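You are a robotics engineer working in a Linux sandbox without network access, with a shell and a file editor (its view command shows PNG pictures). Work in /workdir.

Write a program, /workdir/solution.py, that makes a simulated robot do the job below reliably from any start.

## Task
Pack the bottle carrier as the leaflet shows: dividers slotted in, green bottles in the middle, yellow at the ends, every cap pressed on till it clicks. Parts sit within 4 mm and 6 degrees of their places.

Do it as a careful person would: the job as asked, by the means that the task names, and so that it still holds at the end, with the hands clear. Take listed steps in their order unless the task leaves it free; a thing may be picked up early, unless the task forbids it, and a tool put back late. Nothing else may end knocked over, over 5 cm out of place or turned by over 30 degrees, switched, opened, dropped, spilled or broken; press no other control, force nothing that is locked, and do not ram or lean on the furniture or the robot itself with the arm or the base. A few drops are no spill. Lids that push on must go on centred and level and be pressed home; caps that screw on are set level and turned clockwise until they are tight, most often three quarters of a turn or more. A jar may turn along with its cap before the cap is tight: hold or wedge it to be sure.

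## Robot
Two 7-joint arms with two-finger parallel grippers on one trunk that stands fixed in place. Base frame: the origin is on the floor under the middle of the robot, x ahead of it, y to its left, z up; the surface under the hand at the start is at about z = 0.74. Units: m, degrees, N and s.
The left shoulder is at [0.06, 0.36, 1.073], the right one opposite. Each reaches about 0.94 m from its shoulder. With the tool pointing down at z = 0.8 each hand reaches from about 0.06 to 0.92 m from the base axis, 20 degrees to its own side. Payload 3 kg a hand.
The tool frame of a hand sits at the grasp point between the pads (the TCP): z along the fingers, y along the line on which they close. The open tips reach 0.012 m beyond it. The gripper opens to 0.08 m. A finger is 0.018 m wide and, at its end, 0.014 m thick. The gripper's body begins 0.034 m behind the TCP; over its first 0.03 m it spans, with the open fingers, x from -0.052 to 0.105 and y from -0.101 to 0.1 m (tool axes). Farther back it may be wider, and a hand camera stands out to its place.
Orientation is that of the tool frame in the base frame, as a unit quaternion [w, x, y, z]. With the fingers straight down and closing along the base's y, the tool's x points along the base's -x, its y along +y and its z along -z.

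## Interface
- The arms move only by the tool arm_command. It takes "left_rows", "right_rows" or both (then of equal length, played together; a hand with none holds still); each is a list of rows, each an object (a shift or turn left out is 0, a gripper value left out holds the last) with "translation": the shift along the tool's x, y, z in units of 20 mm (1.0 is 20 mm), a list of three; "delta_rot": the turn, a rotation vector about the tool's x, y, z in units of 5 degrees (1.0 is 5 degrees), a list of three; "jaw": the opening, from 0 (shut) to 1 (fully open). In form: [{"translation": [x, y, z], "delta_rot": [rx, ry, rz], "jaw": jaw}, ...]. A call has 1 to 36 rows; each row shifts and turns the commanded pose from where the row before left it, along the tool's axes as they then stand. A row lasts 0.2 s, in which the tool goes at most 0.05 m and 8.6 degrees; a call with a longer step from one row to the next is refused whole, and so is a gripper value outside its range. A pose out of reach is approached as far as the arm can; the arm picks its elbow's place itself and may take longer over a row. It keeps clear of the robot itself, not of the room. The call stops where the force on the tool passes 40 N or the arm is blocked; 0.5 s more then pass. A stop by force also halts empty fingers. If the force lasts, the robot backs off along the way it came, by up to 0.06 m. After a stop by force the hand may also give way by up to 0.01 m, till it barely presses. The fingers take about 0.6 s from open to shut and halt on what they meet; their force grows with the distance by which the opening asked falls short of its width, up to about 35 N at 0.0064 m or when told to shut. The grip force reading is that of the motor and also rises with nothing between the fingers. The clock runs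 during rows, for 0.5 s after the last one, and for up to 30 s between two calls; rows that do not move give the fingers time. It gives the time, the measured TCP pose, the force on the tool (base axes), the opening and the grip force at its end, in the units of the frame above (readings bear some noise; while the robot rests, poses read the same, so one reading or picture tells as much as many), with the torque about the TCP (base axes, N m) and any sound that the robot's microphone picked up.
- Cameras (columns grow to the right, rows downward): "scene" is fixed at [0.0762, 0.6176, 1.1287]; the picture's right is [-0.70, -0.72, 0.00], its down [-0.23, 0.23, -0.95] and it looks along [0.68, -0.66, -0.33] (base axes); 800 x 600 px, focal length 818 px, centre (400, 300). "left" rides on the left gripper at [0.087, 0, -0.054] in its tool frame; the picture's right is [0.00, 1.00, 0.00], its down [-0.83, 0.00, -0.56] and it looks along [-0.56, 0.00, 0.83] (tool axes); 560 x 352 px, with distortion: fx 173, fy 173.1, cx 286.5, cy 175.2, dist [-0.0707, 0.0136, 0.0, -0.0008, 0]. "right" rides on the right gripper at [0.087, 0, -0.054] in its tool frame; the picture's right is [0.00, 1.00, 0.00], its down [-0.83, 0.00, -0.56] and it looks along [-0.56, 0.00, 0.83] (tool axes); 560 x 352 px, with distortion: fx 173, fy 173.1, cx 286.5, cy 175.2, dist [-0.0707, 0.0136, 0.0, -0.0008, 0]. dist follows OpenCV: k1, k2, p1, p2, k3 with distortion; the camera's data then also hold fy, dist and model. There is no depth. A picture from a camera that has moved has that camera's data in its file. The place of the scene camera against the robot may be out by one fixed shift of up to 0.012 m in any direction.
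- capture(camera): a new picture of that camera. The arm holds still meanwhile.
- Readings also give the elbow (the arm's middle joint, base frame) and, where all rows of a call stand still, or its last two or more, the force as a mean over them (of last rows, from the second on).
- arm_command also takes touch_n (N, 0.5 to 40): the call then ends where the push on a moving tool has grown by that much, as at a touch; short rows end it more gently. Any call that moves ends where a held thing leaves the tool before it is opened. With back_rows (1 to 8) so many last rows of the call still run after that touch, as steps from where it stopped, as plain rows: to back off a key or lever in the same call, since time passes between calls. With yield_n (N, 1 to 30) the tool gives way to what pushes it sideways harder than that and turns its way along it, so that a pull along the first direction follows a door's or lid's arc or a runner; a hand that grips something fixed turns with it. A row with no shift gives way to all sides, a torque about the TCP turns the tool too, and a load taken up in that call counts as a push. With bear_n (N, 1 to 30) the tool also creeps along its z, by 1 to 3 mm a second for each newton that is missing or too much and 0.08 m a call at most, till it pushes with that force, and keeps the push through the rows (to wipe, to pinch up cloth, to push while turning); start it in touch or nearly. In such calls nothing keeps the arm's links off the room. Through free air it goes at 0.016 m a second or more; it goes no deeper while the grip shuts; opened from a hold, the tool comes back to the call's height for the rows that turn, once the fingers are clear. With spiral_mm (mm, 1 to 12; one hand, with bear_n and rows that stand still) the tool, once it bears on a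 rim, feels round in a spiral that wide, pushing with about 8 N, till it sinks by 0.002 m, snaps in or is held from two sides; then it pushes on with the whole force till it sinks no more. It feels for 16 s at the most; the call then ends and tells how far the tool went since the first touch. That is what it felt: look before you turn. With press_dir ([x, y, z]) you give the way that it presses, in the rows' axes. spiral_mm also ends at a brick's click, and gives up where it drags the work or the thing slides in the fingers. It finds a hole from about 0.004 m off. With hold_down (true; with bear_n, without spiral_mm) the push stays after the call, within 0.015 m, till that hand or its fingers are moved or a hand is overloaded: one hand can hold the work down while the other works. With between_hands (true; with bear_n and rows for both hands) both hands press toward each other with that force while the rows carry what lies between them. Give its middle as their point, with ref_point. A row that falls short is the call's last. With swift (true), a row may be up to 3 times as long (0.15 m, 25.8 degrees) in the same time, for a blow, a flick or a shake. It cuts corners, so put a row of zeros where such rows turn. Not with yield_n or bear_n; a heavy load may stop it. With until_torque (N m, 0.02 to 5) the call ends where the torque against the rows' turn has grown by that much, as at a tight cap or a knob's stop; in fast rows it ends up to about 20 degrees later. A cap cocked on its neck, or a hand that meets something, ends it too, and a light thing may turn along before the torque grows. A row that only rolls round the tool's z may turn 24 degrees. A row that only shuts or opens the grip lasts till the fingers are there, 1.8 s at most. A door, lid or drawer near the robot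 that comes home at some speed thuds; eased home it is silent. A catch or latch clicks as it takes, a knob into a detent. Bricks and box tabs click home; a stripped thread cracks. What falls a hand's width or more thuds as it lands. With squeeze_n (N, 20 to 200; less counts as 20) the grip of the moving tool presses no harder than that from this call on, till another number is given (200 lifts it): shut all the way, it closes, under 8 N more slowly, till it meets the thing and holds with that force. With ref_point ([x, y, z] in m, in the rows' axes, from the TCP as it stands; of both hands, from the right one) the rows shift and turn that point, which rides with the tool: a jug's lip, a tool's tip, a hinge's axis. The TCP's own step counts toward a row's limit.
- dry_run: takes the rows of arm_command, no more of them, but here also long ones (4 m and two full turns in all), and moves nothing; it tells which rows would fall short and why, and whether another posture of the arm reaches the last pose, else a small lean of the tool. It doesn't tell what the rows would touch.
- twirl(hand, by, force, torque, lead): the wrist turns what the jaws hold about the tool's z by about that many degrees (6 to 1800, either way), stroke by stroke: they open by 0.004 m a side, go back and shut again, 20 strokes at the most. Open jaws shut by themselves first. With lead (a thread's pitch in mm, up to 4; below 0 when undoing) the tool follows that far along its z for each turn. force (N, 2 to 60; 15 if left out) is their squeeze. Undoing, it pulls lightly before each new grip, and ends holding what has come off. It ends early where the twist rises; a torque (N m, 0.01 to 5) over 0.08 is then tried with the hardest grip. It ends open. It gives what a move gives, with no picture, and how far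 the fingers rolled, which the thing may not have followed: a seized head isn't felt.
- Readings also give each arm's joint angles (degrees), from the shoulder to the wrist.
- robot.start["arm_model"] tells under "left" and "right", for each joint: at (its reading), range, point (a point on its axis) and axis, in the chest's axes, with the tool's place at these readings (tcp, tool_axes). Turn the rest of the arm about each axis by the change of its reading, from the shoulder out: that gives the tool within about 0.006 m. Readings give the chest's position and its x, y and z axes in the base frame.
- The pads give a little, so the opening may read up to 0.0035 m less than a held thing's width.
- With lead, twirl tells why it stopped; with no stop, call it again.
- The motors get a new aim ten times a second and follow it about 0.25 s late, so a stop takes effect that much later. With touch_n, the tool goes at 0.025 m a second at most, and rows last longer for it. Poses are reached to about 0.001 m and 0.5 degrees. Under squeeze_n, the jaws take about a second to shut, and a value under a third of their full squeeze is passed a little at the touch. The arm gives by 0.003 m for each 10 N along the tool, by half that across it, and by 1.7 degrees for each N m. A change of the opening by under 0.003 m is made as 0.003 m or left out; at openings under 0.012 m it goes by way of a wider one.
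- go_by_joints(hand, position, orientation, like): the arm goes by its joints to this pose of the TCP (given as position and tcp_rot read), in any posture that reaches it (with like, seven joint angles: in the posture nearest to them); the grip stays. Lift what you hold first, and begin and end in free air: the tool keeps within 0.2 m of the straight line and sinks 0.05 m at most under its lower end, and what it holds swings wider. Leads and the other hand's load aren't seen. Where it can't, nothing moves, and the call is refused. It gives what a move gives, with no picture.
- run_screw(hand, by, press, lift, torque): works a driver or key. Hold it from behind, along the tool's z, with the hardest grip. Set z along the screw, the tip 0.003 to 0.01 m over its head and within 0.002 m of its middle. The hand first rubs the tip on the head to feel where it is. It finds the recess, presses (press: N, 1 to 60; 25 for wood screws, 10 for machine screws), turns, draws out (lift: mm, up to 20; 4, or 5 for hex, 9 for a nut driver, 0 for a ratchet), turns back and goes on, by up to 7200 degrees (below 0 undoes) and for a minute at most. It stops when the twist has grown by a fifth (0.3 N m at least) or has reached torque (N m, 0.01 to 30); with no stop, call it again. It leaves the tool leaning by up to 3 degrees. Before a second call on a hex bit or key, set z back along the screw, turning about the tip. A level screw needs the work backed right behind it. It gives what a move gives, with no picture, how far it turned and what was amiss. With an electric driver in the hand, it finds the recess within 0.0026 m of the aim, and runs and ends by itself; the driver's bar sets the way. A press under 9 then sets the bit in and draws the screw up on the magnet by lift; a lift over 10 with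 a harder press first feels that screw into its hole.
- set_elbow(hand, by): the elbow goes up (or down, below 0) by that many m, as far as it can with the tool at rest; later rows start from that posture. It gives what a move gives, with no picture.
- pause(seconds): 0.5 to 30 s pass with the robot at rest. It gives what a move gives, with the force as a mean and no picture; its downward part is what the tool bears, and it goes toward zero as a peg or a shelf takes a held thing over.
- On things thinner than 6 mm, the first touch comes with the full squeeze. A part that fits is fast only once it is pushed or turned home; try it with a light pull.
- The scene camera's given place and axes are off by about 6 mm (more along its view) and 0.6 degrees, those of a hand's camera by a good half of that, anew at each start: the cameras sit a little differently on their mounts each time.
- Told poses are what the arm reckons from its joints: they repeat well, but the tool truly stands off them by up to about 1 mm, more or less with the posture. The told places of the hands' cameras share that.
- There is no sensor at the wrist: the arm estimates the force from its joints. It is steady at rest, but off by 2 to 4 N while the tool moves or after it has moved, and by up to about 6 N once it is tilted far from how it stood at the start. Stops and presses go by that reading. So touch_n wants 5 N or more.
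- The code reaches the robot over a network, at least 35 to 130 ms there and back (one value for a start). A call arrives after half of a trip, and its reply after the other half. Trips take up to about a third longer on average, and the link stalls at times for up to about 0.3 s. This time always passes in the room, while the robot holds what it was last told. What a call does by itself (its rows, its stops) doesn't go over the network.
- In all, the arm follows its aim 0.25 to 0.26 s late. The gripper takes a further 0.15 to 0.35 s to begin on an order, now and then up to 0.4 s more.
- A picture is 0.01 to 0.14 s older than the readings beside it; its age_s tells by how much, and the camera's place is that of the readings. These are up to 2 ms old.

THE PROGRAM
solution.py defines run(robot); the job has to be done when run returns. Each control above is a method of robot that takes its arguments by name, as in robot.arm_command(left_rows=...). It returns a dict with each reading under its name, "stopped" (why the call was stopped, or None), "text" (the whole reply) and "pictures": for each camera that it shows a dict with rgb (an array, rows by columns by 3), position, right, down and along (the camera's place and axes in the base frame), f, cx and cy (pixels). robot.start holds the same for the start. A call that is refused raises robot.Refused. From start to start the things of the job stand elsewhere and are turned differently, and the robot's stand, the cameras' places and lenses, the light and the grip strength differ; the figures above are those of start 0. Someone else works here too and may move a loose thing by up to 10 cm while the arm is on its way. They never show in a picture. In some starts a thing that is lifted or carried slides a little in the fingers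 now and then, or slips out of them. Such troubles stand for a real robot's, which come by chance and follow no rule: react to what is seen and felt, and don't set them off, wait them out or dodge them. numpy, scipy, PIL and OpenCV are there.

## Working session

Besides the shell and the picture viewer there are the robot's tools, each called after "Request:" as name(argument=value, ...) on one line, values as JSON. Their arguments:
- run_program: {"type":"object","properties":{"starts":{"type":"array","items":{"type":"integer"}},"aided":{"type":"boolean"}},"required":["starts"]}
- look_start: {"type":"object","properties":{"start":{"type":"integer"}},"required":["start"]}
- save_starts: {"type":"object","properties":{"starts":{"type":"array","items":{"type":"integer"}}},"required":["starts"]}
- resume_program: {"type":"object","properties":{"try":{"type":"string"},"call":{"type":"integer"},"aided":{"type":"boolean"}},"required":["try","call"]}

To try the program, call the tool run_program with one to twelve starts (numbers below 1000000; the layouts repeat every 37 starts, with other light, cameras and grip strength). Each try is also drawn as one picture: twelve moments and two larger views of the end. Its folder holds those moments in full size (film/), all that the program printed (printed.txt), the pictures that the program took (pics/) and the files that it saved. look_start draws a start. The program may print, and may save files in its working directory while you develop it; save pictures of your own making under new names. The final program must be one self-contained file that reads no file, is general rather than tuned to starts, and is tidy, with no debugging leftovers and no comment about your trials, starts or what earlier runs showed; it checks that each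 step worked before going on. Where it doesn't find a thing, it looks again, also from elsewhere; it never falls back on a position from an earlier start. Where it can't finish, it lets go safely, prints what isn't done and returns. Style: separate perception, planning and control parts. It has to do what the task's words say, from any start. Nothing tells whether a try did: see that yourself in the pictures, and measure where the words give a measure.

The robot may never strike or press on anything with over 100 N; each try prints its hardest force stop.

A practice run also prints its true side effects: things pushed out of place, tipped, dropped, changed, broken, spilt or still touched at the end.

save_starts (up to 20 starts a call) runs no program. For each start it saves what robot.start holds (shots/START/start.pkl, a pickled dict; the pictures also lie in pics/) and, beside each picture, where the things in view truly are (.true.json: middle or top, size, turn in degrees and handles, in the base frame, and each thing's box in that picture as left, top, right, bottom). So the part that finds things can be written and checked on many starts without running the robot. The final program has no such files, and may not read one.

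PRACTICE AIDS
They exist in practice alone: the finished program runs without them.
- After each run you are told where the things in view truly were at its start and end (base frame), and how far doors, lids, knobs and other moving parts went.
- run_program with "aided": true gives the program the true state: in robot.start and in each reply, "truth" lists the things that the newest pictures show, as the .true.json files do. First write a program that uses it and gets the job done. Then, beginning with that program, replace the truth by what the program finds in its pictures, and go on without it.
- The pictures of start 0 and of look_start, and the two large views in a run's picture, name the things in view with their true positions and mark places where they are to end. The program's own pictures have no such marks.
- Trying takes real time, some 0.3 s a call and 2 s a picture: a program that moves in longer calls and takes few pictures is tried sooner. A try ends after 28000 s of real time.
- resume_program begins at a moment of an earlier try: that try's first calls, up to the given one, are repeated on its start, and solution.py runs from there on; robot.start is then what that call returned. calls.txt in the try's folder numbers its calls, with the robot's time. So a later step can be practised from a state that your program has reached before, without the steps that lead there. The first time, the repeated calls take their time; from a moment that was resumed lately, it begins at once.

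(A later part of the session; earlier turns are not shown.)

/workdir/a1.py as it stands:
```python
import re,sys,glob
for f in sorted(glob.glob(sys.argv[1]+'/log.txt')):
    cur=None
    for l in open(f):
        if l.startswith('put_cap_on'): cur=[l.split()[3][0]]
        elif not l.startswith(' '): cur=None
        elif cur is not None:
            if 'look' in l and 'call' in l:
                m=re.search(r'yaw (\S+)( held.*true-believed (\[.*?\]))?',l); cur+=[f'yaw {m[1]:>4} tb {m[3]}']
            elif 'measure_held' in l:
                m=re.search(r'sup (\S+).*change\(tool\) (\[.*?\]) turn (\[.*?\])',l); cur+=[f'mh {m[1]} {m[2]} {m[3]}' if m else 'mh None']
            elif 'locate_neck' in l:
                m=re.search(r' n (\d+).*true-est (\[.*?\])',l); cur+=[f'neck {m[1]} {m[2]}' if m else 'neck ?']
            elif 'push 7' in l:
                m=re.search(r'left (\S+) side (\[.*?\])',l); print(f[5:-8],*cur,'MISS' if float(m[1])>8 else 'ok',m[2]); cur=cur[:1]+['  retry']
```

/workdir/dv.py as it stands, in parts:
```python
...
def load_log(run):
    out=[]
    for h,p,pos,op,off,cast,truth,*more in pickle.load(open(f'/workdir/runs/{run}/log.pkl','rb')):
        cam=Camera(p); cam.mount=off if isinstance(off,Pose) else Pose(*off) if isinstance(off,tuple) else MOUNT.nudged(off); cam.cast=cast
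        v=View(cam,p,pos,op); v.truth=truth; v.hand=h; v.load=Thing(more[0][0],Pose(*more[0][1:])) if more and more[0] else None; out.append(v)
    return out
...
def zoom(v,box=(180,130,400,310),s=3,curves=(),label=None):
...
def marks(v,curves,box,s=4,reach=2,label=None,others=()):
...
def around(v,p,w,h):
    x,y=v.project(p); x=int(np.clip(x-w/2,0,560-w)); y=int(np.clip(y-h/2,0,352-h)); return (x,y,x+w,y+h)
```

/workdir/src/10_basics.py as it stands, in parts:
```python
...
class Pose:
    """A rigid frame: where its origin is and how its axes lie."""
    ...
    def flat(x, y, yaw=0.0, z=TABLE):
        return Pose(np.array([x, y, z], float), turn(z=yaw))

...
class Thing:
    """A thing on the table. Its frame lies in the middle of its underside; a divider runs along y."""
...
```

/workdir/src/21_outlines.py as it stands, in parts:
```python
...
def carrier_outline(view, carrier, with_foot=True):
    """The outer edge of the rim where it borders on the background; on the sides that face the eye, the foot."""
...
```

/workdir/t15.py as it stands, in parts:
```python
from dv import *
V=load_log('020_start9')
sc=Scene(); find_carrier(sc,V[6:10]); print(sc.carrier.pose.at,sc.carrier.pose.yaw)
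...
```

```bash
cd /workdir && python a1.py 'runs/020_*' | sed 's/020_start//; s/tb None//; s/  */ /g' | cut -c1-150 | grep -B1 -E "retry" | grep -v "^--" | awk '{print}' | head -70
```

```text
1 l yaw -46 tb [-0.9 0. -0.2] yaw -0 tb [-0.5 -0.2 0.2] yaw -0 tb [-0.7 0.5 0.2] mh 0.72 [ 0.7 -0.2 0. ] [-0. -0.5 0. ] neck 16 [ 0.6 -0.9 -0.5] MISS 
1 l retry yaw -46 tb [-1.6 -0. 0.3] mh 0.79 [-0.8 0.1 -0.2] [0. 0.4 0. ] neck 16 [ 0.4 -0.6 -0.5] ok [ 0.9 -0.6]
1 r yaw 44 mh 0.79 [ 0. 0. -0.3] [-0. 0.7 -0. ] neck 17 [ 0.2 0.4 -0.5] MISS [0.1 0.6]
1 r retry yaw 44 mh 0.79 [ 0.1 -0. -0. ] [-0. 0.3 -0. ] neck 15 [ 0.2 0.3 -0.5] ok [0.3 0.8]
1 l yaw -46 tb [-1.1 0. -0.5] mh 0.53 [-4.9 0.2 1.8] [ 0. -0.9 -0. ] neck 17 [ 0.3 0. -0.5] MISS [ 0.1 -0.6]
1 l retry yaw -46 tb [ 3.6 0.3 -2.4] mh 0.70 [-0.6 -0.7 9.6] [ 0. 21.2 -0. ] neck 17 [ 0.5 -0.3 -0.5] ok [ 0.1 -0.5]
10 l yaw -44 tb [-0.9 -0.3 0. ] mh 0.87 [-1.3 -0. 0.5] [-0. -0.3 -0. ] neck 17 [-0.1 -1.1 -0.5] MISS [ 0.3 -0.4]
10 l retry yaw -44 tb [ 0.5 -0. -0.7] mh 0.81 [-0.2 -0. 0.1] [-0. 0. -0.] neck 17 [-0.1 -0.7 -0.5] MISS [ 0.4 -0.1]
10 l retry yaw -44 tb [ 0.7 0. -0.5] mh 0.81 [ 0. 0. -0.1] [-0. -0.3 -0. ] neck 17 [ 0. -0.5 -0.5] ok [ 0.5 -0.2]
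11 l yaw -45 tb [ 0.1 -0.1 -0.2] mh 0.72 [ 0.3 0.1 -0.8] [-0. -0.1 0. ] neck 17 [ 0.1 0.1 -0.5] MISS [ 0.5 -0.2]
11 l retry yaw -46 tb [-0.4 -0.7 1. ] mh 0.70 [ 0.1 0. -0. ] [ 0. 0.2 -0. ] neck 17 [-0.1 -0.2 -0.5] ok [ 0.1 -0.5]
15 r yaw 46 mh 0.89 [-1.3 0.1 0.4] [-0. 0.4 -0. ] neck 16 [ 0.5 0.8 -0.5] MISS [-0.3 0.2]
15 r retry yaw 45 mh 0.89 [-0. -0. -0.] [-0. 0. 0.] neck 14 [0.9 0.5 0.5] ok [0.3 0.5]
15 l yaw -45 tb [1.2 0. 0. ] mh 0.77 [ 0.4 -0.1 -0.5] [ 0. 0.1 -0. ] neck 17 [-0.1 1.2 -0.5] MISS [ 0.5 -0.8]
15 l retry yaw -45 tb [ 0.2 -0. 0.2] mh 0.79 [-0.1 -0. 0.1] [0. 0.4 0. ] neck 15 [-0. 0.9 -0.5] ok [ 0.9 -0.4]
8 r yaw 46 mh 0.85 [-1.7 -0.1 0.5] [ 0. -0.1 -0. ] neck 10 [ 1.3 0.6 -0.5] MISS [0.9 0.4]
8 r retry yaw 46 mh 0.79 [ 0.1 -0. -0.1] [ 0. -0.1 -0. ] neck 11 [ 0. 0.8 -0.5] MISS [ 0.7 -0.1]
8 r retry yaw 47 mh 0.85 [-0. 0. -0.] [ 0. -0.1 0. ] neck 11 [ 0.3 0.8 -0.5] ok [ 0.6 -0.6]
8 r yaw 47 mh 0.89 [-0.6 -0.1 0.2] [-0. 0.5 0. ] neck 17 [-0.1 -0.7 -0.5] MISS [0.2 0.3]
8 r retry yaw 47 mh 0.91 [-0. -0. 0.] [-0. 0. -0.] neck 17 [ 0.1 -0.3 -0.5] ok [0.4 0.6]
```

```bash
cd /workdir && cat > t18.py <<'E'
from dv import *
V=load_log('020_start12')
p=np.array([0.736,0.382,0.754])
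print([x for x in V[85].truth if abs(x['centre'][0]-0.736)<0.01])
ims=[zoom(V[i],around(V[i],p,50,50),5,label=i) for i in (82,83,84,85,90,91,87,100,101,111)]
cv2.imwrite('tmp/a.png',np.vstack([np.hstack(ims[:5]),np.hstack(ims[5:])]))
E
python t18.py; sed -n '/!! call 350/,/!! call 372/p' runs/020_start12/log.txt | cut -c1-170 | tail -9
```

```text
[{'name': 'bottle cap', 'centre': [0.736, 0.382, 0.754], 'size': [0.029, 0.029, 0.022], 'yaw': -164.0, 'tilt': 88, 'foot_top_z': [0.734, 0.775]}]
  look 89 call 367 right [ 419.3 -329.5 1049.6] yaw -0
    carrier_in sup 0.88 n 121 weak 0.43 v [ 1.1  0.5 -0.1] [639.8  -0.4] -0.6
    read_scene missing [] carrier [639.8  -0.4] rack [783.  29.] -4.0 c[ 619.  -415.9] c[432.4 211.8] c[ 638.7 -179.9] c[525.6 294.9] c[732.3 381.7]
take [call 367] opt(0.0,1,yaw -45,lean 0) cap[732.3 381.7]
  look 90 call 370 left [732.  381.4 924.7] yaw -45
    locate cap True sup 0.72 n 13 weak 0.72 v [ 1.8 -0.7] true-est [1.9 1.  3. ] dyaw -74.0
  look 91 call 372 left [733.9 380.5 804.7] yaw -45
    locate cap False sup 0.44 n 8 weak 0.44 v [ 0.9 -1.7] true-est [1.9 1.  3. ] dyaw -74.0
!! call 372 look 91 in take: the cap is not where it was
```

View /workdir/tmp/a.png

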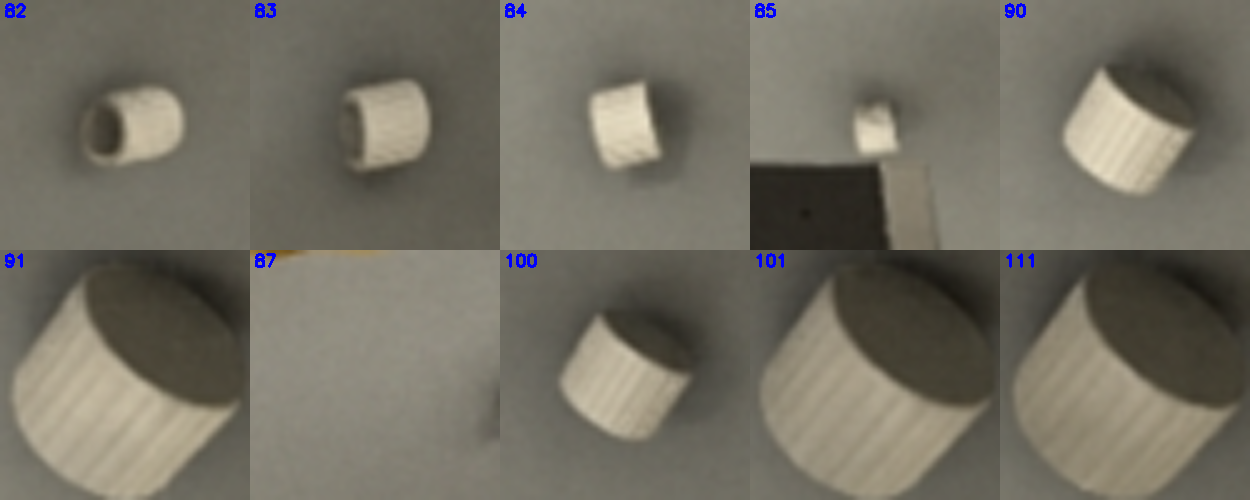

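```bash
cd /workdir && sed -n '/look 36 call/,/look 44 call/p' runs/020_start4/log.txt | grep -v carrier_in | cut -c1-170; for f in runs/020_*; do awk -v f=$f '/^insert/{s=$0;n=0} /^(put_cap|park)/{s=""} /push/ && s!=""{n++; if($4>1.5) print substr(f,10),substr(s,18),"push",$2,"left",$4}' $f/log.txt; done; grep -h "locate cap True" runs/019*/log.txt runs/020*/log.txt | awk '{print $5}' | sort | uniq -c | tr '\n' ' '; echo; grep -h -E "locate (green|yellow) " runs/019*/log.txt runs/020*/log.txt | awk '{print substr($5,1,3)}' | sort | uniq -c | tr '\n' ' '; echo;  grep -h -E "locate (long|short) " runs/019*/log.txt runs/020*/log.txt | awk '{print substr($5,1,3)}' | sort | uniq -c | tr '\n' ' '; echo; grep -h -E "locate_neck " runs/019*/log.txt runs/020*/log.txt | awk '{print $5}' | sort -n | uniq -c | tr '\n' ' '
```

```text
  look 36 call 133 right [542.5 -51.4 901.6] yaw -180 held[1] true-believed [ 0.   0.4 -1.4] tilt 3 (0.1)
  look 37 call 135 left [510.8 121.6 964.5] yaw -73
    measure_held short sup 0.76 n 26 weak 0.57 v [ 0.1  0.6 -0.6  0.4] change(tool) [0.6 0.1 0.6] turn [ 0.4 -0.   0. ] true-est [-1.2 -0.1  2. ] dyaw -0.7
    measure_from_aside change(tool) [0.6 0.1 0.6] turn [ 0.4 -0.   0. ] true-est [-0.5 -0.3  2. ] dyaw -0.3
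    call 138 t=285.4 right {'touch_n': 7.0} at [544.6 -51.7 818.9] F [-0.6 -0.8 -0.5] w 0.003 ["stopped in row 12 (right hand): touch 
    push 7.0 left 24.2 side [ 0.4 -0.2]
  look 38 call 142 right [543.5 -51.2 902.2] yaw -179 held[1] true-believed [ 0.6 -0.3 -2.3] tilt 4 (0.4)
  look 39 call 144 left [510.8 121.6 964.5] yaw -73
    measure_held short sup 0.76 n 26 weak 0.57 v [ 0.1 -0.5 -0.1 -1.1] change(tool) [-0.5  0.1  0.1] turn [-1.1  0.  -0. ] true-est [-1.1  0.1  1.4] dyaw -0.1
    measure_from_aside change(tool) [-0.5  0.1  0.1] turn [-1.1  0.  -0. ] true-est [-0.5  0.4  1.4] dyaw 0.1
    call 147 t=298.5 right {'touch_n': 7.0} at [544.8 -50.7 826.3] F [-0.1 -1.1  0.7] w 0.003 ["stopped in row 9 (right hand): touch 
    push 7.0 left 31.9 side [-0.  -0.1]
  look 40 call 151 right [545.  -50.4 901.6] yaw -179 held[1] true-believed [-0.2 -0.6 -1.8] tilt 4 (0.0)
  look 41 call 153 left [512.4 122.5 964.5] yaw -73
    measure_held short sup 0.71 n 24 weak 0.50 v [0.1 0.5 0.4 0.2] change(tool) [ 0.5  0.1 -0.3] turn [ 0.2 -0.  -0. ] true-est [-1.3  0.4  1.4] dyaw -0.4
    measure_from_aside change(tool) [ 0.5  0.1 -0.3] turn [ 0.2  0.  -0. ] true-est [-0.7  0.6  1.4] dyaw -0.0
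    call 156 t=311.2 right {'touch_n': 7.0} at [545.6 -52.2 827.1] F [ 0.6 -1.   1.3] w 0.003 ["stopped in row 9 (right hand): touch 
    push 7.0 left 33.0 side [0.1 0.1]
  look 42 call 160 right [545.1 -52.3 901.3] yaw -179 held[1] true-believed [-0.5 -0.5 -1.9] tilt 4 (0.2)
  look 43 call 162 left [511.7 120.3 964.5] yaw -73
    measure_held short sup 0.59 n 20 weak 0.14 v [  0.1 -21.4   0.2 -13.2] change(tool) [ 2.   0.2 -2.4] turn [ 4.6 -0.  -0. ] true-est [-1.3  0.8 -0.6] dyaw -0.5
    measure_from_aside change(tool) [ 2.   0.2 -2.4] turn [ 4.6 -0.  -0. ] true-est [-0.2  0.7 -0.6] dyaw -0.2
    call 165 t=326.5 right {'touch_n': 7.0} at [546.1 -51.8 793.8] F [ 0.9 -2.1  1.7] w 0.003 ["stopped in row 18 (right hand): touch 
    push 7.0 left 0.6 side [-0.2 -0.1]
slide [call 167] slide(0.3,[58.4 -0.1  0. ],[]) carrier[565.5  -0. ]
  look 44 call 170 right [514.1 -27.4 925.2] yaw 91
start1 right seat:long[0. 0.] push 7.0 left 56.6
start1  right seat:short[  0. -52.] push 7.0 left 16.7
start1  left seat:yellow[-26.  78.] push 7.0 left 58.9
start1  left seat:yellow[-26.  78.] push 7.0 left 2.9
start10 left seat:short[ 0. 52.] push 7.0 left 58.9
start10  left seat:green[26. 26.] push 7.0 left 53.4
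start11 left seat:long[0. 0.] push 7.0 left 58.3
start11  left seat:short[ 0. 52.] push 7.0 left 23.5
start11  left seat:yellow[-26.  78.] push 7.0 left 5.7
start11  left seat:yellow[-26.  78.] push 14.0 left 5.8
start12  left seat:short[ 0. 52.] push 7.0 left 32.2
start13  left seat:yellow[26. 78.] push 7.0 left 55.9
start13  left seat:yellow[26. 78.] push 7.0 left 58.4
start13  left seat:yellow[26. 78.] push 7.0 left 3.0
start15  left seat:yellow[26. 78.] push 7.0 left 56.0
start15  left seat:yellow[26. 78.] push 7.0 left 56.3
start15  left seat:yellow[26. 78.] push 7.0 left 56.4
start15  left seat:yellow[26. 78.] push 7.0 left 56.3
start15  left seat:yellow[-26.  78.] push 7.0 left 2.4
start4  right seat:short[  0. -52.] push 7.0 left 29.5
start4  right seat:short[  0. -52.] push 7.0 left 24.2
start4  right seat:short[  0. -52.] push 7.0 left 31.9
start4  right seat:short[  0. -52.] push 7.0 left 33.0
start6  right seat:green[-26. -26.] push 7.0 left 4.7
start6  right seat:green[-26. -26.] push 14.0 left 4.7
start8  left seat:green[26. 26.] push 7.0 left 1.6
start8  left seat:yellow[26. 78.] push 7.0 left 55.9
start8  left seat:yellow[26. 78.] push 7.0 left 56.0
start8  left seat:yellow[26. 78.] push 7.0 left 55.9
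start8  left seat:yellow[26. 78.] push 7.0 left 55.9
start9  left seat:short[  0. -52.] push 7.0 left 2.0
      2 0.67       1 0.72       1 0.78      23 0.89      24 0.94     168 1.00 
      2 0.6      30 0.7      58 0.8      37 0.9       3 1.0 
      2 0.7       4 0.9      85 1.0 
      1 8       5 9       5 10       7 11       2 12       3 13       6 14      11 15      17 16      64 17 
```

```bash
cd /workdir && for s in 8 15 13; do echo == $s; awk '/^insert.*yellow\[26. 78/{p=1} p&&/^take/{exit} p' runs/020_start$s/log.txt | grep -v "call [0-9]* t=" | cut -c1-165 | head -14; grep "moved \[[0-3]\]" runs/020_start$s/log.txt | tail -1; done
```

```text
== 8
insert [call 200] left seat:yellow[26. 78.]
  look 47 call 202 left [ 685.    97.8 1041.2] yaw -89 held[6] true-believed [-0.1 -1.1  0.2] tilt 0 (0.1)
    carrier_in sup 0.95 n 20 weak 1.00 v [ 0.3 -9.  -0.1] [661.9  10.8] 1.3
    measure_held yellow sup 0.72 n 38 weak 0.00 v [ 1.4 -1.   0.4 -1.1] change(tool) [-1.4 -1.  -0.4] turn [-0.  -1.1  0. ] true-est [-0.1  0.1 -0.6] dyaw -22.1
    push 7.0 left 55.9 side [ 0.4 -0.4]
  look 48 call 208 left [ 685.4   88.6 1040.6] yaw -89 held[6] true-believed [ 0.7 -1.  -0.4] tilt 1 (0.5)
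    carrier_in sup 0.91 n 21 weak 0.80 v [-0.6  1.3 -0.1] [661.2  12.1] 1.2
    measure_held yellow sup 0.74 n 39 weak 0.33 v [ 0.9 -1.   0.9 -1.1] change(tool) [-0.9 -1.  -0.9] turn [-0.  -1.1 -0. ] true-est [ 0.   0.3 -0.5] dyaw -22.2
    push 7.0 left 56.0 side [ 0.5 -0.6]
  look 49 call 214 left [ 684.3   90.3 1041. ] yaw -88 held[6] true-believed [ 0.6 -1.2  0. ] tilt 0 (0.2)
    carrier_in sup 0.95 n 21 weak 0.89 v [ 0.5 -0.1  0.1] [661.7  12. ] 1.3
    measure_held yellow sup 0.68 n 36 weak 0.00 v [ 1.1 -1.1  1.3 -1.4] change(tool) [-1.1 -1.1 -1.3] turn [-0.  -1.4  0. ] true-est [-0.1  0.  -1.3] dyaw -22.6
    push 7.0 left 55.9 side [ 0.1 -0.1]
  look 50 call 220 left [ 686.3   90.5 1041.4] yaw -89 held[6] true-believed [ 0.4 -1.2  0.4] tilt 0 (0.2)
      moved [3] short divider [622.  83. 772.]->[660.  20. 772.] tilt 0 yaw -179.0
== 15
insert [call 246] left seat:yellow[26. 78.]
  look 60 call 248 left [ 648.7  -21.3 1042.7] yaw -90 held[6] true-believed [0.  0.2 0.1] tilt 0 (0.0)
    carrier_in sup 1.00 n 21 weak 1.00 v [-0.2 -7.9 -0.3] [ 623.6 -107. ] -0.2
    measure_held yellow sup 0.83 n 44 weak 0.78 v [ 0.7  0.1  1.2 -0.9] change(tool) [-0.7  0.1 -1.2] turn [ 0.  -0.9  0. ] true-est [ 0.2 -0.3 -1.3] dyaw 8.2
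    push 7.0 left 56.0 side [ 0.7 -0.5]
  look 61 call 254 left [ 649.3  -29.3 1042.5] yaw -90 held[6] true-believed [-0.1 -0.4 -0.1] tilt 0 (0.1)
    carrier_in sup 0.95 n 21 weak 0.89 v [-0.1  0.4 -0.1] [ 623.5 -106.7] -0.3
    measure_held yellow sup 0.74 n 39 weak 0.33 v [ 1.3  0.   1.4 -1.2] change(tool) [-1.3  0.  -1.5] turn [ 0.  -1.2 -0. ] true-est [-0.5 -0.2 -1.3] dyaw 8.1
    push 7.0 left 56.3 side [ 0.2 -0.5]
  look 62 call 260 left [ 650.   -29.  1041.4] yaw -90 held[6] true-believed [ 0.5 -0.   0.8] tilt 0 (0.2)
    carrier_in sup 0.95 n 21 weak 0.89 v [1.4 0.5 0.7] [ 624.9 -106.1] 0.5
    measure_held yellow sup 0.77 n 41 weak 0.33 v [ 1.3  0.1  1.8 -1.3] change(tool) [-1.3  0.1 -1.8] turn [ 0.  -1.3 -0. ] true-est [-0.1  0.2 -2.5] dyaw 8.6
    push 7.0 left 56.4 side [0.6 0.5]
  look 63 call 266 left [ 650.8  -28.3 1041.5] yaw -90 held[6] true-believed [0.  0.2 0.9] tilt 0 (0.0)
      moved [3] short divider [604. -99. 772.]->[ 625. -100.  772.] tilt 0 yaw -180.0
== 13
insert [call 220] left seat:yellow[26. 78.]
  look 51 call 222 left [ 683.7   29.8 1041.5] yaw -89 held[6] true-believed [ 0.  -1.2 -0.1] tilt 1 (0.5)
    carrier_in sup 0.95 n 21 weak 1.00 v [ 1.9 -7.9 -0.6] [660.8 -57.3] -0.2
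    measure_held yellow sup 0.75 n 40 weak 0.33 v [ 0.4 -0.7  2.1 -1. ] change(tool) [-0.4 -0.7 -2.1] turn [ 0. -1.  0.] true-est [-0.5 -0.7 -2. ] dyaw 8.4
    push 7.0 left 55.9 side [ 1.1 -0.1]
  look 52 call 228 left [ 685.6   21.2 1042. ] yaw -90 held[6] true-believed [ 0.3 -1.9  0.4] tilt 0 (0.2)
    carrier_in sup 0.91 n 21 weak 0.80 v [0.4 1.5 0.1] [661.3 -55.9] -0.1
    measure_held yellow sup 0.74 n 39 weak 0.22 v [ 0.9 -0.8  2.3 -1.3] change(tool) [-0.9 -0.7 -2.3] turn [-0.  -1.3  0. ] true-est [-1.1 -0.4 -2.7] dyaw 7.7
    push 7.0 left 58.4 side [ 0.6 -0.4]
  look 53 call 234 left [ 687.5   20.5 1039.3] yaw -90 held[6] true-believed [-0.4 -1.4  2. ] tilt 1 (0.3)
    carrier_in sup 0.91 n 20 weak 0.83 v [-0.5  0.6 -0.2] [660.8 -55.2] -0.4
    measure_held yellow sup 0.83 n 44 weak 0.56 v [-0.5 -0.  -0.4  0.4] change(tool) [ 0.5 -0.   0.4] turn [-0.   0.4 -0. ] true-est [-1.4 -0.4 -1.7] dyaw 7.7
    push 7.0 left 3.0 side [0.6 0.3]
      moved [3] short divider [583. -87. 772.]->[660. -50. 772.] tilt 0 yaw -180.0
```

```bash
cd /workdir && cat > t19.py <<'E'
from dv import *
ims=[]
for run,i,c in (('020_start8',47,(0.661,0.0195,1.3)),('020_start15',60,(0.6245,-0.0995,0))):
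    v=load_log(run)[i]
    car=Thing('carrier',Pose.flat(*c))
    others=[Thing('green',Pose.flat(*x['centre'][:2],0,x['centre'][2]-0.0695)) for x in v.truth if 'refill' in x['name']]
    ims.append(marks(v,carrier_outline(v,car),(180,80,340,260),4,7,i,others))
cv2.imwrite('tmp/a.png',np.hstack(ims))
E
python t19.py
```

```text
(no output)
```

View /workdir/tmp/a.png

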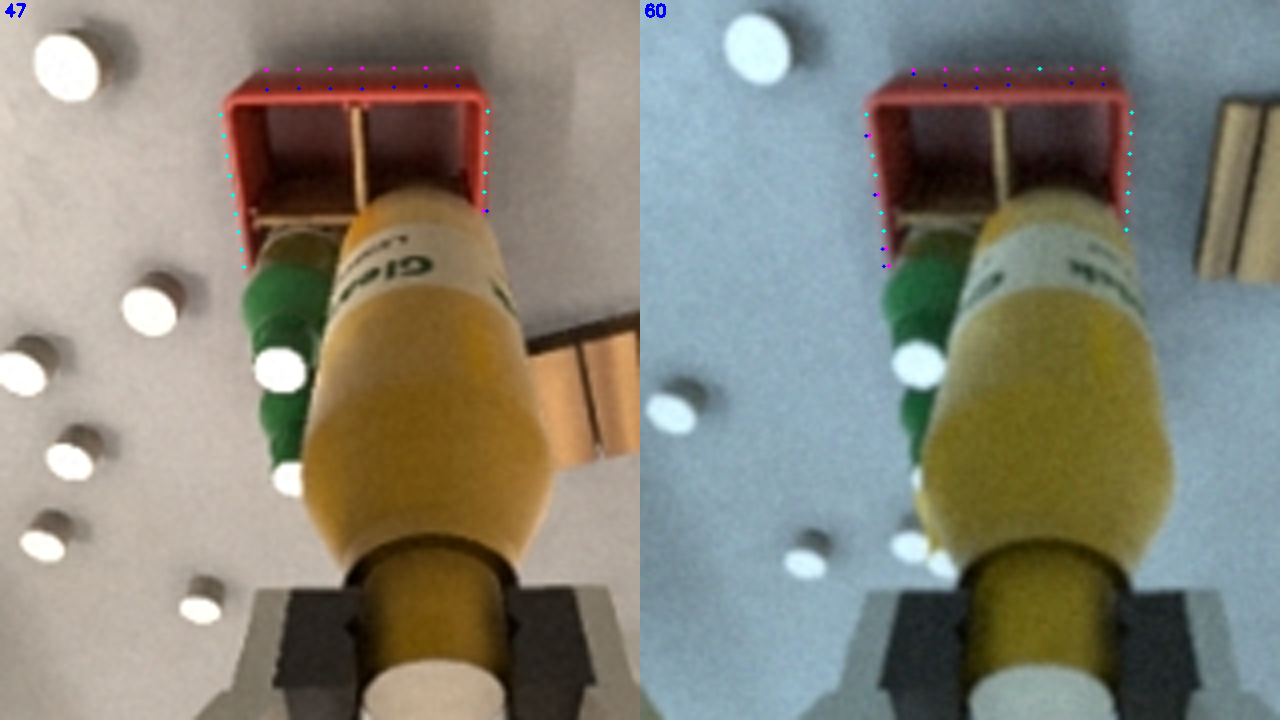

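```bash
cd /workdir && ls && wc -l src/*.py && cat src/10_basics.py src/20_views.py
```

```text
__pycache__
a1.py
base0.py
base1.py
build.sh
c2.py
c3.py
c4.py
calib_dev.py
dev_tail.py
dv.py
e1.py
e2.py
e3.py
e4.py
e5.py
ed.py
pics
runs
shots
solution.py
src
start0
t1.py
t10.py
t11.py
t12.py
t13.py
t14.py
t15.py
t16.py
t17.py
t18.py
t19.py
t2.py
t3.py
t4.py
t5.py
t6.py
t7.py
t8.py
t9.py
tmp
tools.py
  175 src/10_basics.py
  177 src/20_views.py
  162 src/21_outlines.py
   98 src/22_search.py
  188 src/24_scene.py
  356 src/30_planning.py
  143 src/40_control.py
  293 src/50_job.py
 1592 total
"""Pack the bottle carrier: dividers, green bottles, yellow bottles, caps.

The file has five parts: sizes, perception, planning, control, and the job that ties them together.
Lengths are in metres and angles in degrees; places are in the base frame unless said otherwise.
"""
from collections import namedtuple
from dataclasses import dataclass, field
from functools import cached_property, lru_cache, partial
from itertools import product

import cv2
import numpy as np
from scipy.optimize import linear_sum_assignment
from scipy.spatial.transform import Rotation

# ======================================================================================
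# Sizes and small geometry helpers
# ======================================================================================

TABLE = 0.74

CARRIER_HALF = np.array([0.0546, 0.1066])      # outer half width (x) and half length (y)
CARRIER_HEIGHT = 0.0614
CARRIER_WALL = 0.004
CARRIER_TAPER = 0.002                          # how far the foot stands in from the rim
CARRIER_FLOOR = 0.004
CELL_PITCH = 0.052

DIVIDER_HEIGHT = 0.056
DIVIDER_THICKNESS = 0.003
RACK_HALF = np.array([0.068, 0.045])
RACK_FLOOR = 0.005
RACK_HEIGHT = 0.020
RACK_SLOTS = (-0.051, -0.017, 0.017, 0.051)    # nearest first; the last holds the long divider

BOTTLE_RADIUS = 0.022
BOTTLE_HEIGHT = 0.139
SHOULDER, COLLAR, NECK = 0.097, 0.116, 0.122   # heights at which these parts begin
COLLAR_RADIUS, NECK_RADIUS, FOIL_RADIUS = 0.013, 0.0101, 0.00925
LABEL_BAND = (0.026, 0.061)
CAP_RADIUS = 0.0145
CAP_HEIGHT = 0.022
CAP_OVERLAP = 0.017                            # how far a seated cap reaches down over the neck

BOTTLES, DIVIDERS = ("green", "yellow"), ("long", "short")
NAMES = {"green": "green bottle", "yellow": "yellow bottle", "long": "long divider", "short": "short divider",
         "cap": "cap", "carrier": "carrier", "rack": "divider rack"}
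BOXES = {"carrier": (*CARRIER_HALF, CARRIER_HEIGHT), "rack": (*RACK_HALF, RACK_HEIGHT),
         "long": (DIVIDER_THICKNESS / 2, 0.102, DIVIDER_HEIGHT),
         "short": (DIVIDER_THICKNESS / 2, 0.050, DIVIDER_HEIGHT)}
PROFILES = {"cap": ((0.0, CAP_HEIGHT), (CAP_RADIUS, CAP_RADIUS)),
            **dict.fromkeys(BOTTLES, ((0.0, SHOULDER, COLLAR, NECK, NECK + 1e-4, BOTTLE_HEIGHT),
                                      (BOTTLE_RADIUS,) * 2 + (COLLAR_RADIUS,) * 2 + (NECK_RADIUS,) * 2))}

FULL_OPENING = 0.08
UP = np.array([0.0, 0.0, 1.0])
POINTING_DOWN = np.diag([-1.0, 1.0, -1.0])


def turn(x=0.0, y=0.0, z=0.0):
    """Rotation matrix of a rotation vector given in degrees."""
    return cv2.Rodrigues(np.radians([x, y, z]))[0]


def turn_between(start, end):
    """Rotation vector in degrees, in the axes of start, that leads to end."""
    return np.degrees(Rotation.from_matrix(start.T @ end).as_rotvec())


def wrap(angle, around=0.0, period=360.0):
    return (angle - around + period / 2) % period - period / 2 + around


def unit(vectors):
    return vectors / np.maximum(np.linalg.norm(vectors, axis=-1, keepdims=True), 1e-12)


def ramp(values, zero, one):
    return np.clip((values - zero) / (one - zero), 0.0, 1.0)


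@dataclass
class Pose:
    """A rigid frame: where its origin is and how its axes lie."""
    at: np.ndarray
    axes: np.ndarray = field(default_factory=lambda: np.eye(3))

    @staticmethod
    def flat(x, y, yaw=0.0, z=TABLE):
        return Pose(np.array([x, y, z], float), turn(z=yaw))

    @staticmethod
    def hand(at, yaw, lean=0.0):
        """A tool pointing down; a positive lean raises its camera side."""
        return Pose(np.array(at, float), turn(z=yaw) @ POINTING_DOWN @ turn(y=lean))

    def __mul__(self, other):
        return Pose(self.at + self.axes @ other.at, self.axes @ other.axes)

    def inverse(self):
        return Pose(-self.axes.T @ self.at, self.axes.T)

    def world(self, points):
        return np.asarray(points) @ self.axes.T + self.at

    def local(self, points):
        return (np.asarray(points) - self.at) @ self.axes

    def shifted(self, x=0.0, y=0.0, z=0.0):
        """The same frame, moved along the base axes."""
        return Pose(self.at + [x, y, z], self.axes)

    def at_height(self, z):
        return self.shifted(z=z - self.at[2])

    def nudged(self, change):
        """The frame moved by (x, y, z in mm, turns about x, y, z in degrees) in its own axes."""
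        return self * Pose(np.asarray(change[:3]) * 1e-3, turn(*change[3:]))

    @property
    def xy(self):
        return self.at[:2]

    @property
    def yaw(self):
        """Heading of the y axis against the base's y."""
        return np.degrees(np.arctan2(-self.axes[0, 1], self.axes[1, 1]))

    @property
    def tilt(self):
        return np.degrees(np.arccos(np.clip(self.axes[2, 2], -1, 1)))


def distance(first, second):
    return float(np.linalg.norm(first.xy - second.xy))


@dataclass(eq=False)
class Thing:
    """A thing on the table. Its frame lies in the middle of its underside; a divider runs along y."""
    kind: str
    pose: Pose

    @property
    def height(self):
        return BOXES[self.kind][2] if self.kind in BOXES else PROFILES[self.kind][0][-1]

    @property
    def middle(self):
        return self.pose.world(UP * self.height / 2)

    @property
    def radius(self):
        """Of the smallest ball round the middle that holds the thing."""
        width = np.hypot(*BOXES[self.kind][:2]) if self.kind in BOXES else PROFILES[self.kind][1][0]
        return np.hypot(width, self.height / 2)

    def gap(self, points):
        """Distance of points from the thing; below zero inside it."""
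        x, y, z = np.moveaxis(self.pose.local(points), -1, 0)
        beyond = [np.maximum(-z, z - self.height)]
        if self.kind in BOXES:
            beyond += [np.abs(x) - BOXES[self.kind][0], np.abs(y) - BOXES[self.kind][1]]
        else:
            beyond += [np.hypot(x, y) - np.interp(z, *PROFILES[self.kind])]
        return np.linalg.norm(np.maximum(beyond, 0), axis=0) + np.minimum(np.max(beyond, axis=0), 0)

    def moved_to(self, pose):
        return Thing(self.kind, pose)


class Setback(Exception):
    """A step did not work; the job looks again and decides anew."""


# ======================================================================================
# Perception
# ======================================================================================

MOUNT = Pose(np.array([0.08665, 0.0, -0.0533]), turn(y=-34.19) @ turn(z=90.0))
MOUNT_SPREAD = (3.0, 3.0, 3.0, 0.3, 0.3, 0.3)
PAD_HALF_WIDTH, PAD_FRONT, PAD_BACK = 0.0084, 0.0101, -0.0052
PAD_THICKNESS_SIDE, PAD_THICKNESS_BACK = 0.0094, 0.0081

# Mixes of balanced red, green and blue in which a thing is brighter than what surrounds it.
CHANNELS = {"red": (1.0, -1.3, 0.3), "yellow": (0.0, 1.0, -1.0), "green": (-1.0, 1.0, 0.0),
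            "brown": (0.0, 1.3, -1.5), "white": (0.0, 0.0, 1.0), "tinted": (0.0, 0.0, -1.0),
            "dark": (-0.33, -0.33, -0.33)}

Curve = namedtuple("Curve", "view channel points pixels normals usable")
Fit = namedtuple("Fit", "values support count weakest")    # weakest: the support of the worst curve


def table_part(image):
    """Pixels of the part of a picture that mostly shows the table top."""
    return image[:210:3, ::3].reshape(-1, 3)


class Camera:
    """What is learnt about a hand's camera: its true seat on its mount, and its colour cast."""

    def __init__(self, picture):
        self.mount = MOUNT
        table = np.median(table_part(picture["rgb"]), axis=0)
        self.cast = (table / table.mean()).astype(np.float32)


class View:
    """One picture, with the tool's place and opening when it was taken."""

    def __init__(self, camera, picture, position, opening):
        self.camera, self.picture, self.opening = camera, picture, opening
        u, _, vt = np.linalg.svd(np.column_stack([picture[k] for k in ("right", "down", "along")]))
        self.tool = Pose(np.array(position, float), u @ vt @ MOUNT.axes.T)
        colour = picture["rgb"].astype(np.float32) / camera.cast
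        table = table_part(colour)
        grey = table[np.ptp(table, axis=1) < 0.12 * table.max(axis=1)]
        self.colour = colour / np.float32(np.median(grey if len(grey) > 100 else table))
        self._channels = {}

    @property
    def eye(self):
        return self.tool * self.camera.mount

    def project(self, points):
        """Pixels of points of any leading shape; those behind or far beside the lens go off the picture."""
        local = self.eye.local(points)
        depth = np.maximum(local[..., 2], 1e-4)
        x, y = np.clip(local[..., 0] / depth, -3, 3), np.clip(local[..., 1] / depth, -3, 3)
        k1, k2, p1, p2, k3 = self.picture["dist"]
        r2 = x * x + y * y
        gain = 1 + r2 * (k1 + r2 * (k2 + r2 * k3))
        column = self.picture["f"] * (x * gain + 2 * p1 * x * y + p2 * (r2 + 2 * x * x))
        row = self.picture["fy"] * (y * gain + p1 * (r2 + 2 * y * y) + 2 * p2 * x * y)
        return np.stack([column + self.picture["cx"] - 0.5, row + self.picture["cy"] - 0.5], axis=-1)

    def channel(self, name):
        if name not in self._channels:
            self._channels[name] = self.colour @ np.float32(CHANNELS[name])
        return self._channels[name]

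    @cached_property
    def masks(self):
        """For each colour, how surely each pixel has it (0 to 1)."""
        colour = cv2.GaussianBlur(self.colour, (0, 0), 0.6)
        top = np.maximum(colour.max(axis=2), 0.2)
        warm, gold = (colour[..., 0] - colour[..., 1]) / top, (colour[..., 1] - colour[..., 2]) / top
        return {"red": ramp(warm, 0.22, 0.36) * ramp(gold - 0.2 * warm, 0.13, 0.06),
                "yellow": ramp(gold, 0.34, 0.44) * ramp(warm, -0.05, 0.08),
                "green": ramp(gold, 0.12, 0.24) * ramp(warm, -0.10, -0.22),
                "brown": (ramp(gold, 0.12, 0.19) * ramp(gold, 0.44, 0.36)
                          * ramp(warm, 0.08, 0.15) * ramp(warm, 0.45, 0.36)),
                "plain": ramp(np.hypot(warm, gold), 0.24, 0.14)}

    @cached_property
    def open_area(self):
        """1 where the picture shows the room, 0 on the gripper and at the border."""
        area = np.zeros(self.colour.shape[:2], np.float32)
        area[3:-3, 3:-3] = 1
        inner = self.opening / 2
        sections = [(0.0105, 0.009, 0.0, 0.0145), (-0.006, 0.009, 0.0, 0.0155),
                    (-0.025, 0.011, 0.009, 0.027), (-0.036, 0.011, 0.009, 0.027)]
        blocks = [[(sx * x, side * (inner + y), z) for z, x, *ys in pair for y in ys for sx in (-1, 1)]
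                  for pair in zip(sections, sections[1:]) for side in (-1, 1)]
        for block in blocks:
            pixels = self.project(self.tool.world(block)).round().astype(np.int32)
            cv2.fillConvexPoly(area, cv2.convexHull(pixels), 0)
        area[int(self.project(self.tool.world([0.018, 0.0, -0.034]))[1]):] = 0
        return cv2.erode(area, np.ones((3, 3)))

    @staticmethod
    def read(image, pixels):
        """Image values at pixels of any leading shape; 0 off the picture."""
        flat = pixels.reshape(-1, 2).astype(np.float32)
        rows = np.pad(flat, ((0, -len(flat) % 256), (0, 0))).reshape(-1, 256, 2)
        return cv2.remap(image, rows, None, cv2.INTER_LINEAR).ravel()[:len(flat)].reshape(pixels.shape[:-1])

    def from_above(self, height, *images):
        """The images redrawn on the search grid, for the plane at this height over the table."""
        pixels = self.project(GRID + (TABLE + height) * UP).astype(np.float32)
        return [cv2.remap(image, pixels, None, cv2.INTER_LINEAR) for image in images]

    def hidden(self, points, things):
        """Which of the points lie behind one of the things."""
        eye = self.eye.at
        rays = points[:, None] + np.arange(0.003, 0.3, 0.006)[:, None] * unit(eye - points)[:, None]
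        before_eye = ((eye - rays) * (eye - points)[:, None]).sum(axis=-1) > 0
        blocked = np.zeros(len(points), bool)
        for thing in things:
            near = before_eye & (np.linalg.norm(rays - thing.middle, axis=-1) < thing.radius + 0.002)
            if near.any():
                blocked[np.nonzero(near)[0][thing.gap(rays[near]) < 0.001]] = True
        return blocked

    def curve(self, channel, points, along, outward, usable=True, on_gripper=False):
        """Picture of an edge, across which the channel drops outward; with no channel, any step will do."""
        pixels, ahead, outside = self.project(np.stack([points, points + 2e-4 * along, points + 2e-4 * outward]))
        normals = unit(ahead - pixels)[:, ::-1] * [1, -1]
        normals *= np.where(((outside - pixels) * normals).sum(axis=1) < 0, -1, 1)[:, None]
        in_sight = np.ones(len(pixels), bool) if on_gripper else self.read(self.open_area, pixels) > 0.99
        return Curve(self, channel, points, pixels, normals, in_sight & usable)


def find_edges(curve, reach, least_step=0.07):
    """Search along the normals for the drop of the channel; gives the pixels and which were found."""
    steps = np.arange(-reach - 1.5, reach + 1.51, 0.5)
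    sideways = curve.normals[:, ::-1] * [1, -1]
    line = curve.pixels[:, None] + steps[:, None] * curve.normals[:, None]
    image = curve.view.channel(curve.channel or "white")
    profile = np.mean([View.read(image, line + k * sideways[:, None]) for k in (-0.8, 0, 0.8)], axis=0)
    drop, places = profile[:, :-4] - profile[:, 4:], steps[2:-2]
    if curve.channel is None:
        drop = np.abs(drop)
    inner = drop[:, 1:-1]
    peaks = (inner >= drop[:, :-2]) & (inner >= drop[:, 2:])
    best = np.argmax(inner * peaks * np.exp(-0.5 * (places[1:-1] / reach) ** 2), axis=1)
    rows = np.arange(len(best))
    before, peak, after = drop[rows, best], drop[rows, best + 1], drop[rows, best + 2]
    fine = np.clip(0.25 * (before - after) / np.minimum(before - 2 * peak + after, -1e-6), -0.5, 0.5)
    found = curve.usable & peaks[rows, best] & (peak > least_step)
    return curve.pixels + (places[best + 1] + fine)[:, None] * curve.normals, found


def fit_outline(model, spread, reaches, others=()):
    """Find the values, about zero within spread, at which the model's curves lie on picture edges."""
    prior = np.asarray(spread, float) ** -2
    values = np.zeros(len(prior))
    for reach in reaches:
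        curves = [curve._replace(usable=curve.usable & ~curve.view.hidden(curve.points, others))
                  for curve in model(values)]
        edges, found = map(np.concatenate, zip(*[find_edges(curve, reach) for curve in curves]))
        normals = np.concatenate([curve.normals for curve in curves])

        def misfit(trial):
            pixels = np.concatenate([curve.pixels for curve in model(trial)])
            return ((pixels - edges) * normals).sum(axis=1)[found]

        error = misfit(values)
        slopes = np.column_stack([(misfit(values + step) - error) / 0.02 for step in 0.02 * np.eye(len(values))])
        for scale in (0.6 * reach, 0.3 * reach, 0.2 * reach, 0.15 * reach):
            weights = 2.0 / (1 + (error / scale) ** 2)
            change = -np.linalg.solve(slopes.T @ (slopes * weights[:, None]) + np.diag(prior),
                                      slopes.T @ (weights * error) + prior * values)
            values, error = values + change, error + slopes @ change
    close = found.copy()
    close[found] = np.abs(error) < 0.4 * reaches[-1]
    usable = np.array([curve.usable.sum() for curve in curves])
    hits = np.array([part.sum() for part in np.split(close, np.cumsum([len(curve.pixels) for curve in curves])[:-1])])
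    weakest = (hits / np.maximum(usable, 1))[usable >= 5].min(initial=1.0)
    return Fit(values, hits.sum() / max(usable.sum(), 1), hits.sum(), weakest)
```

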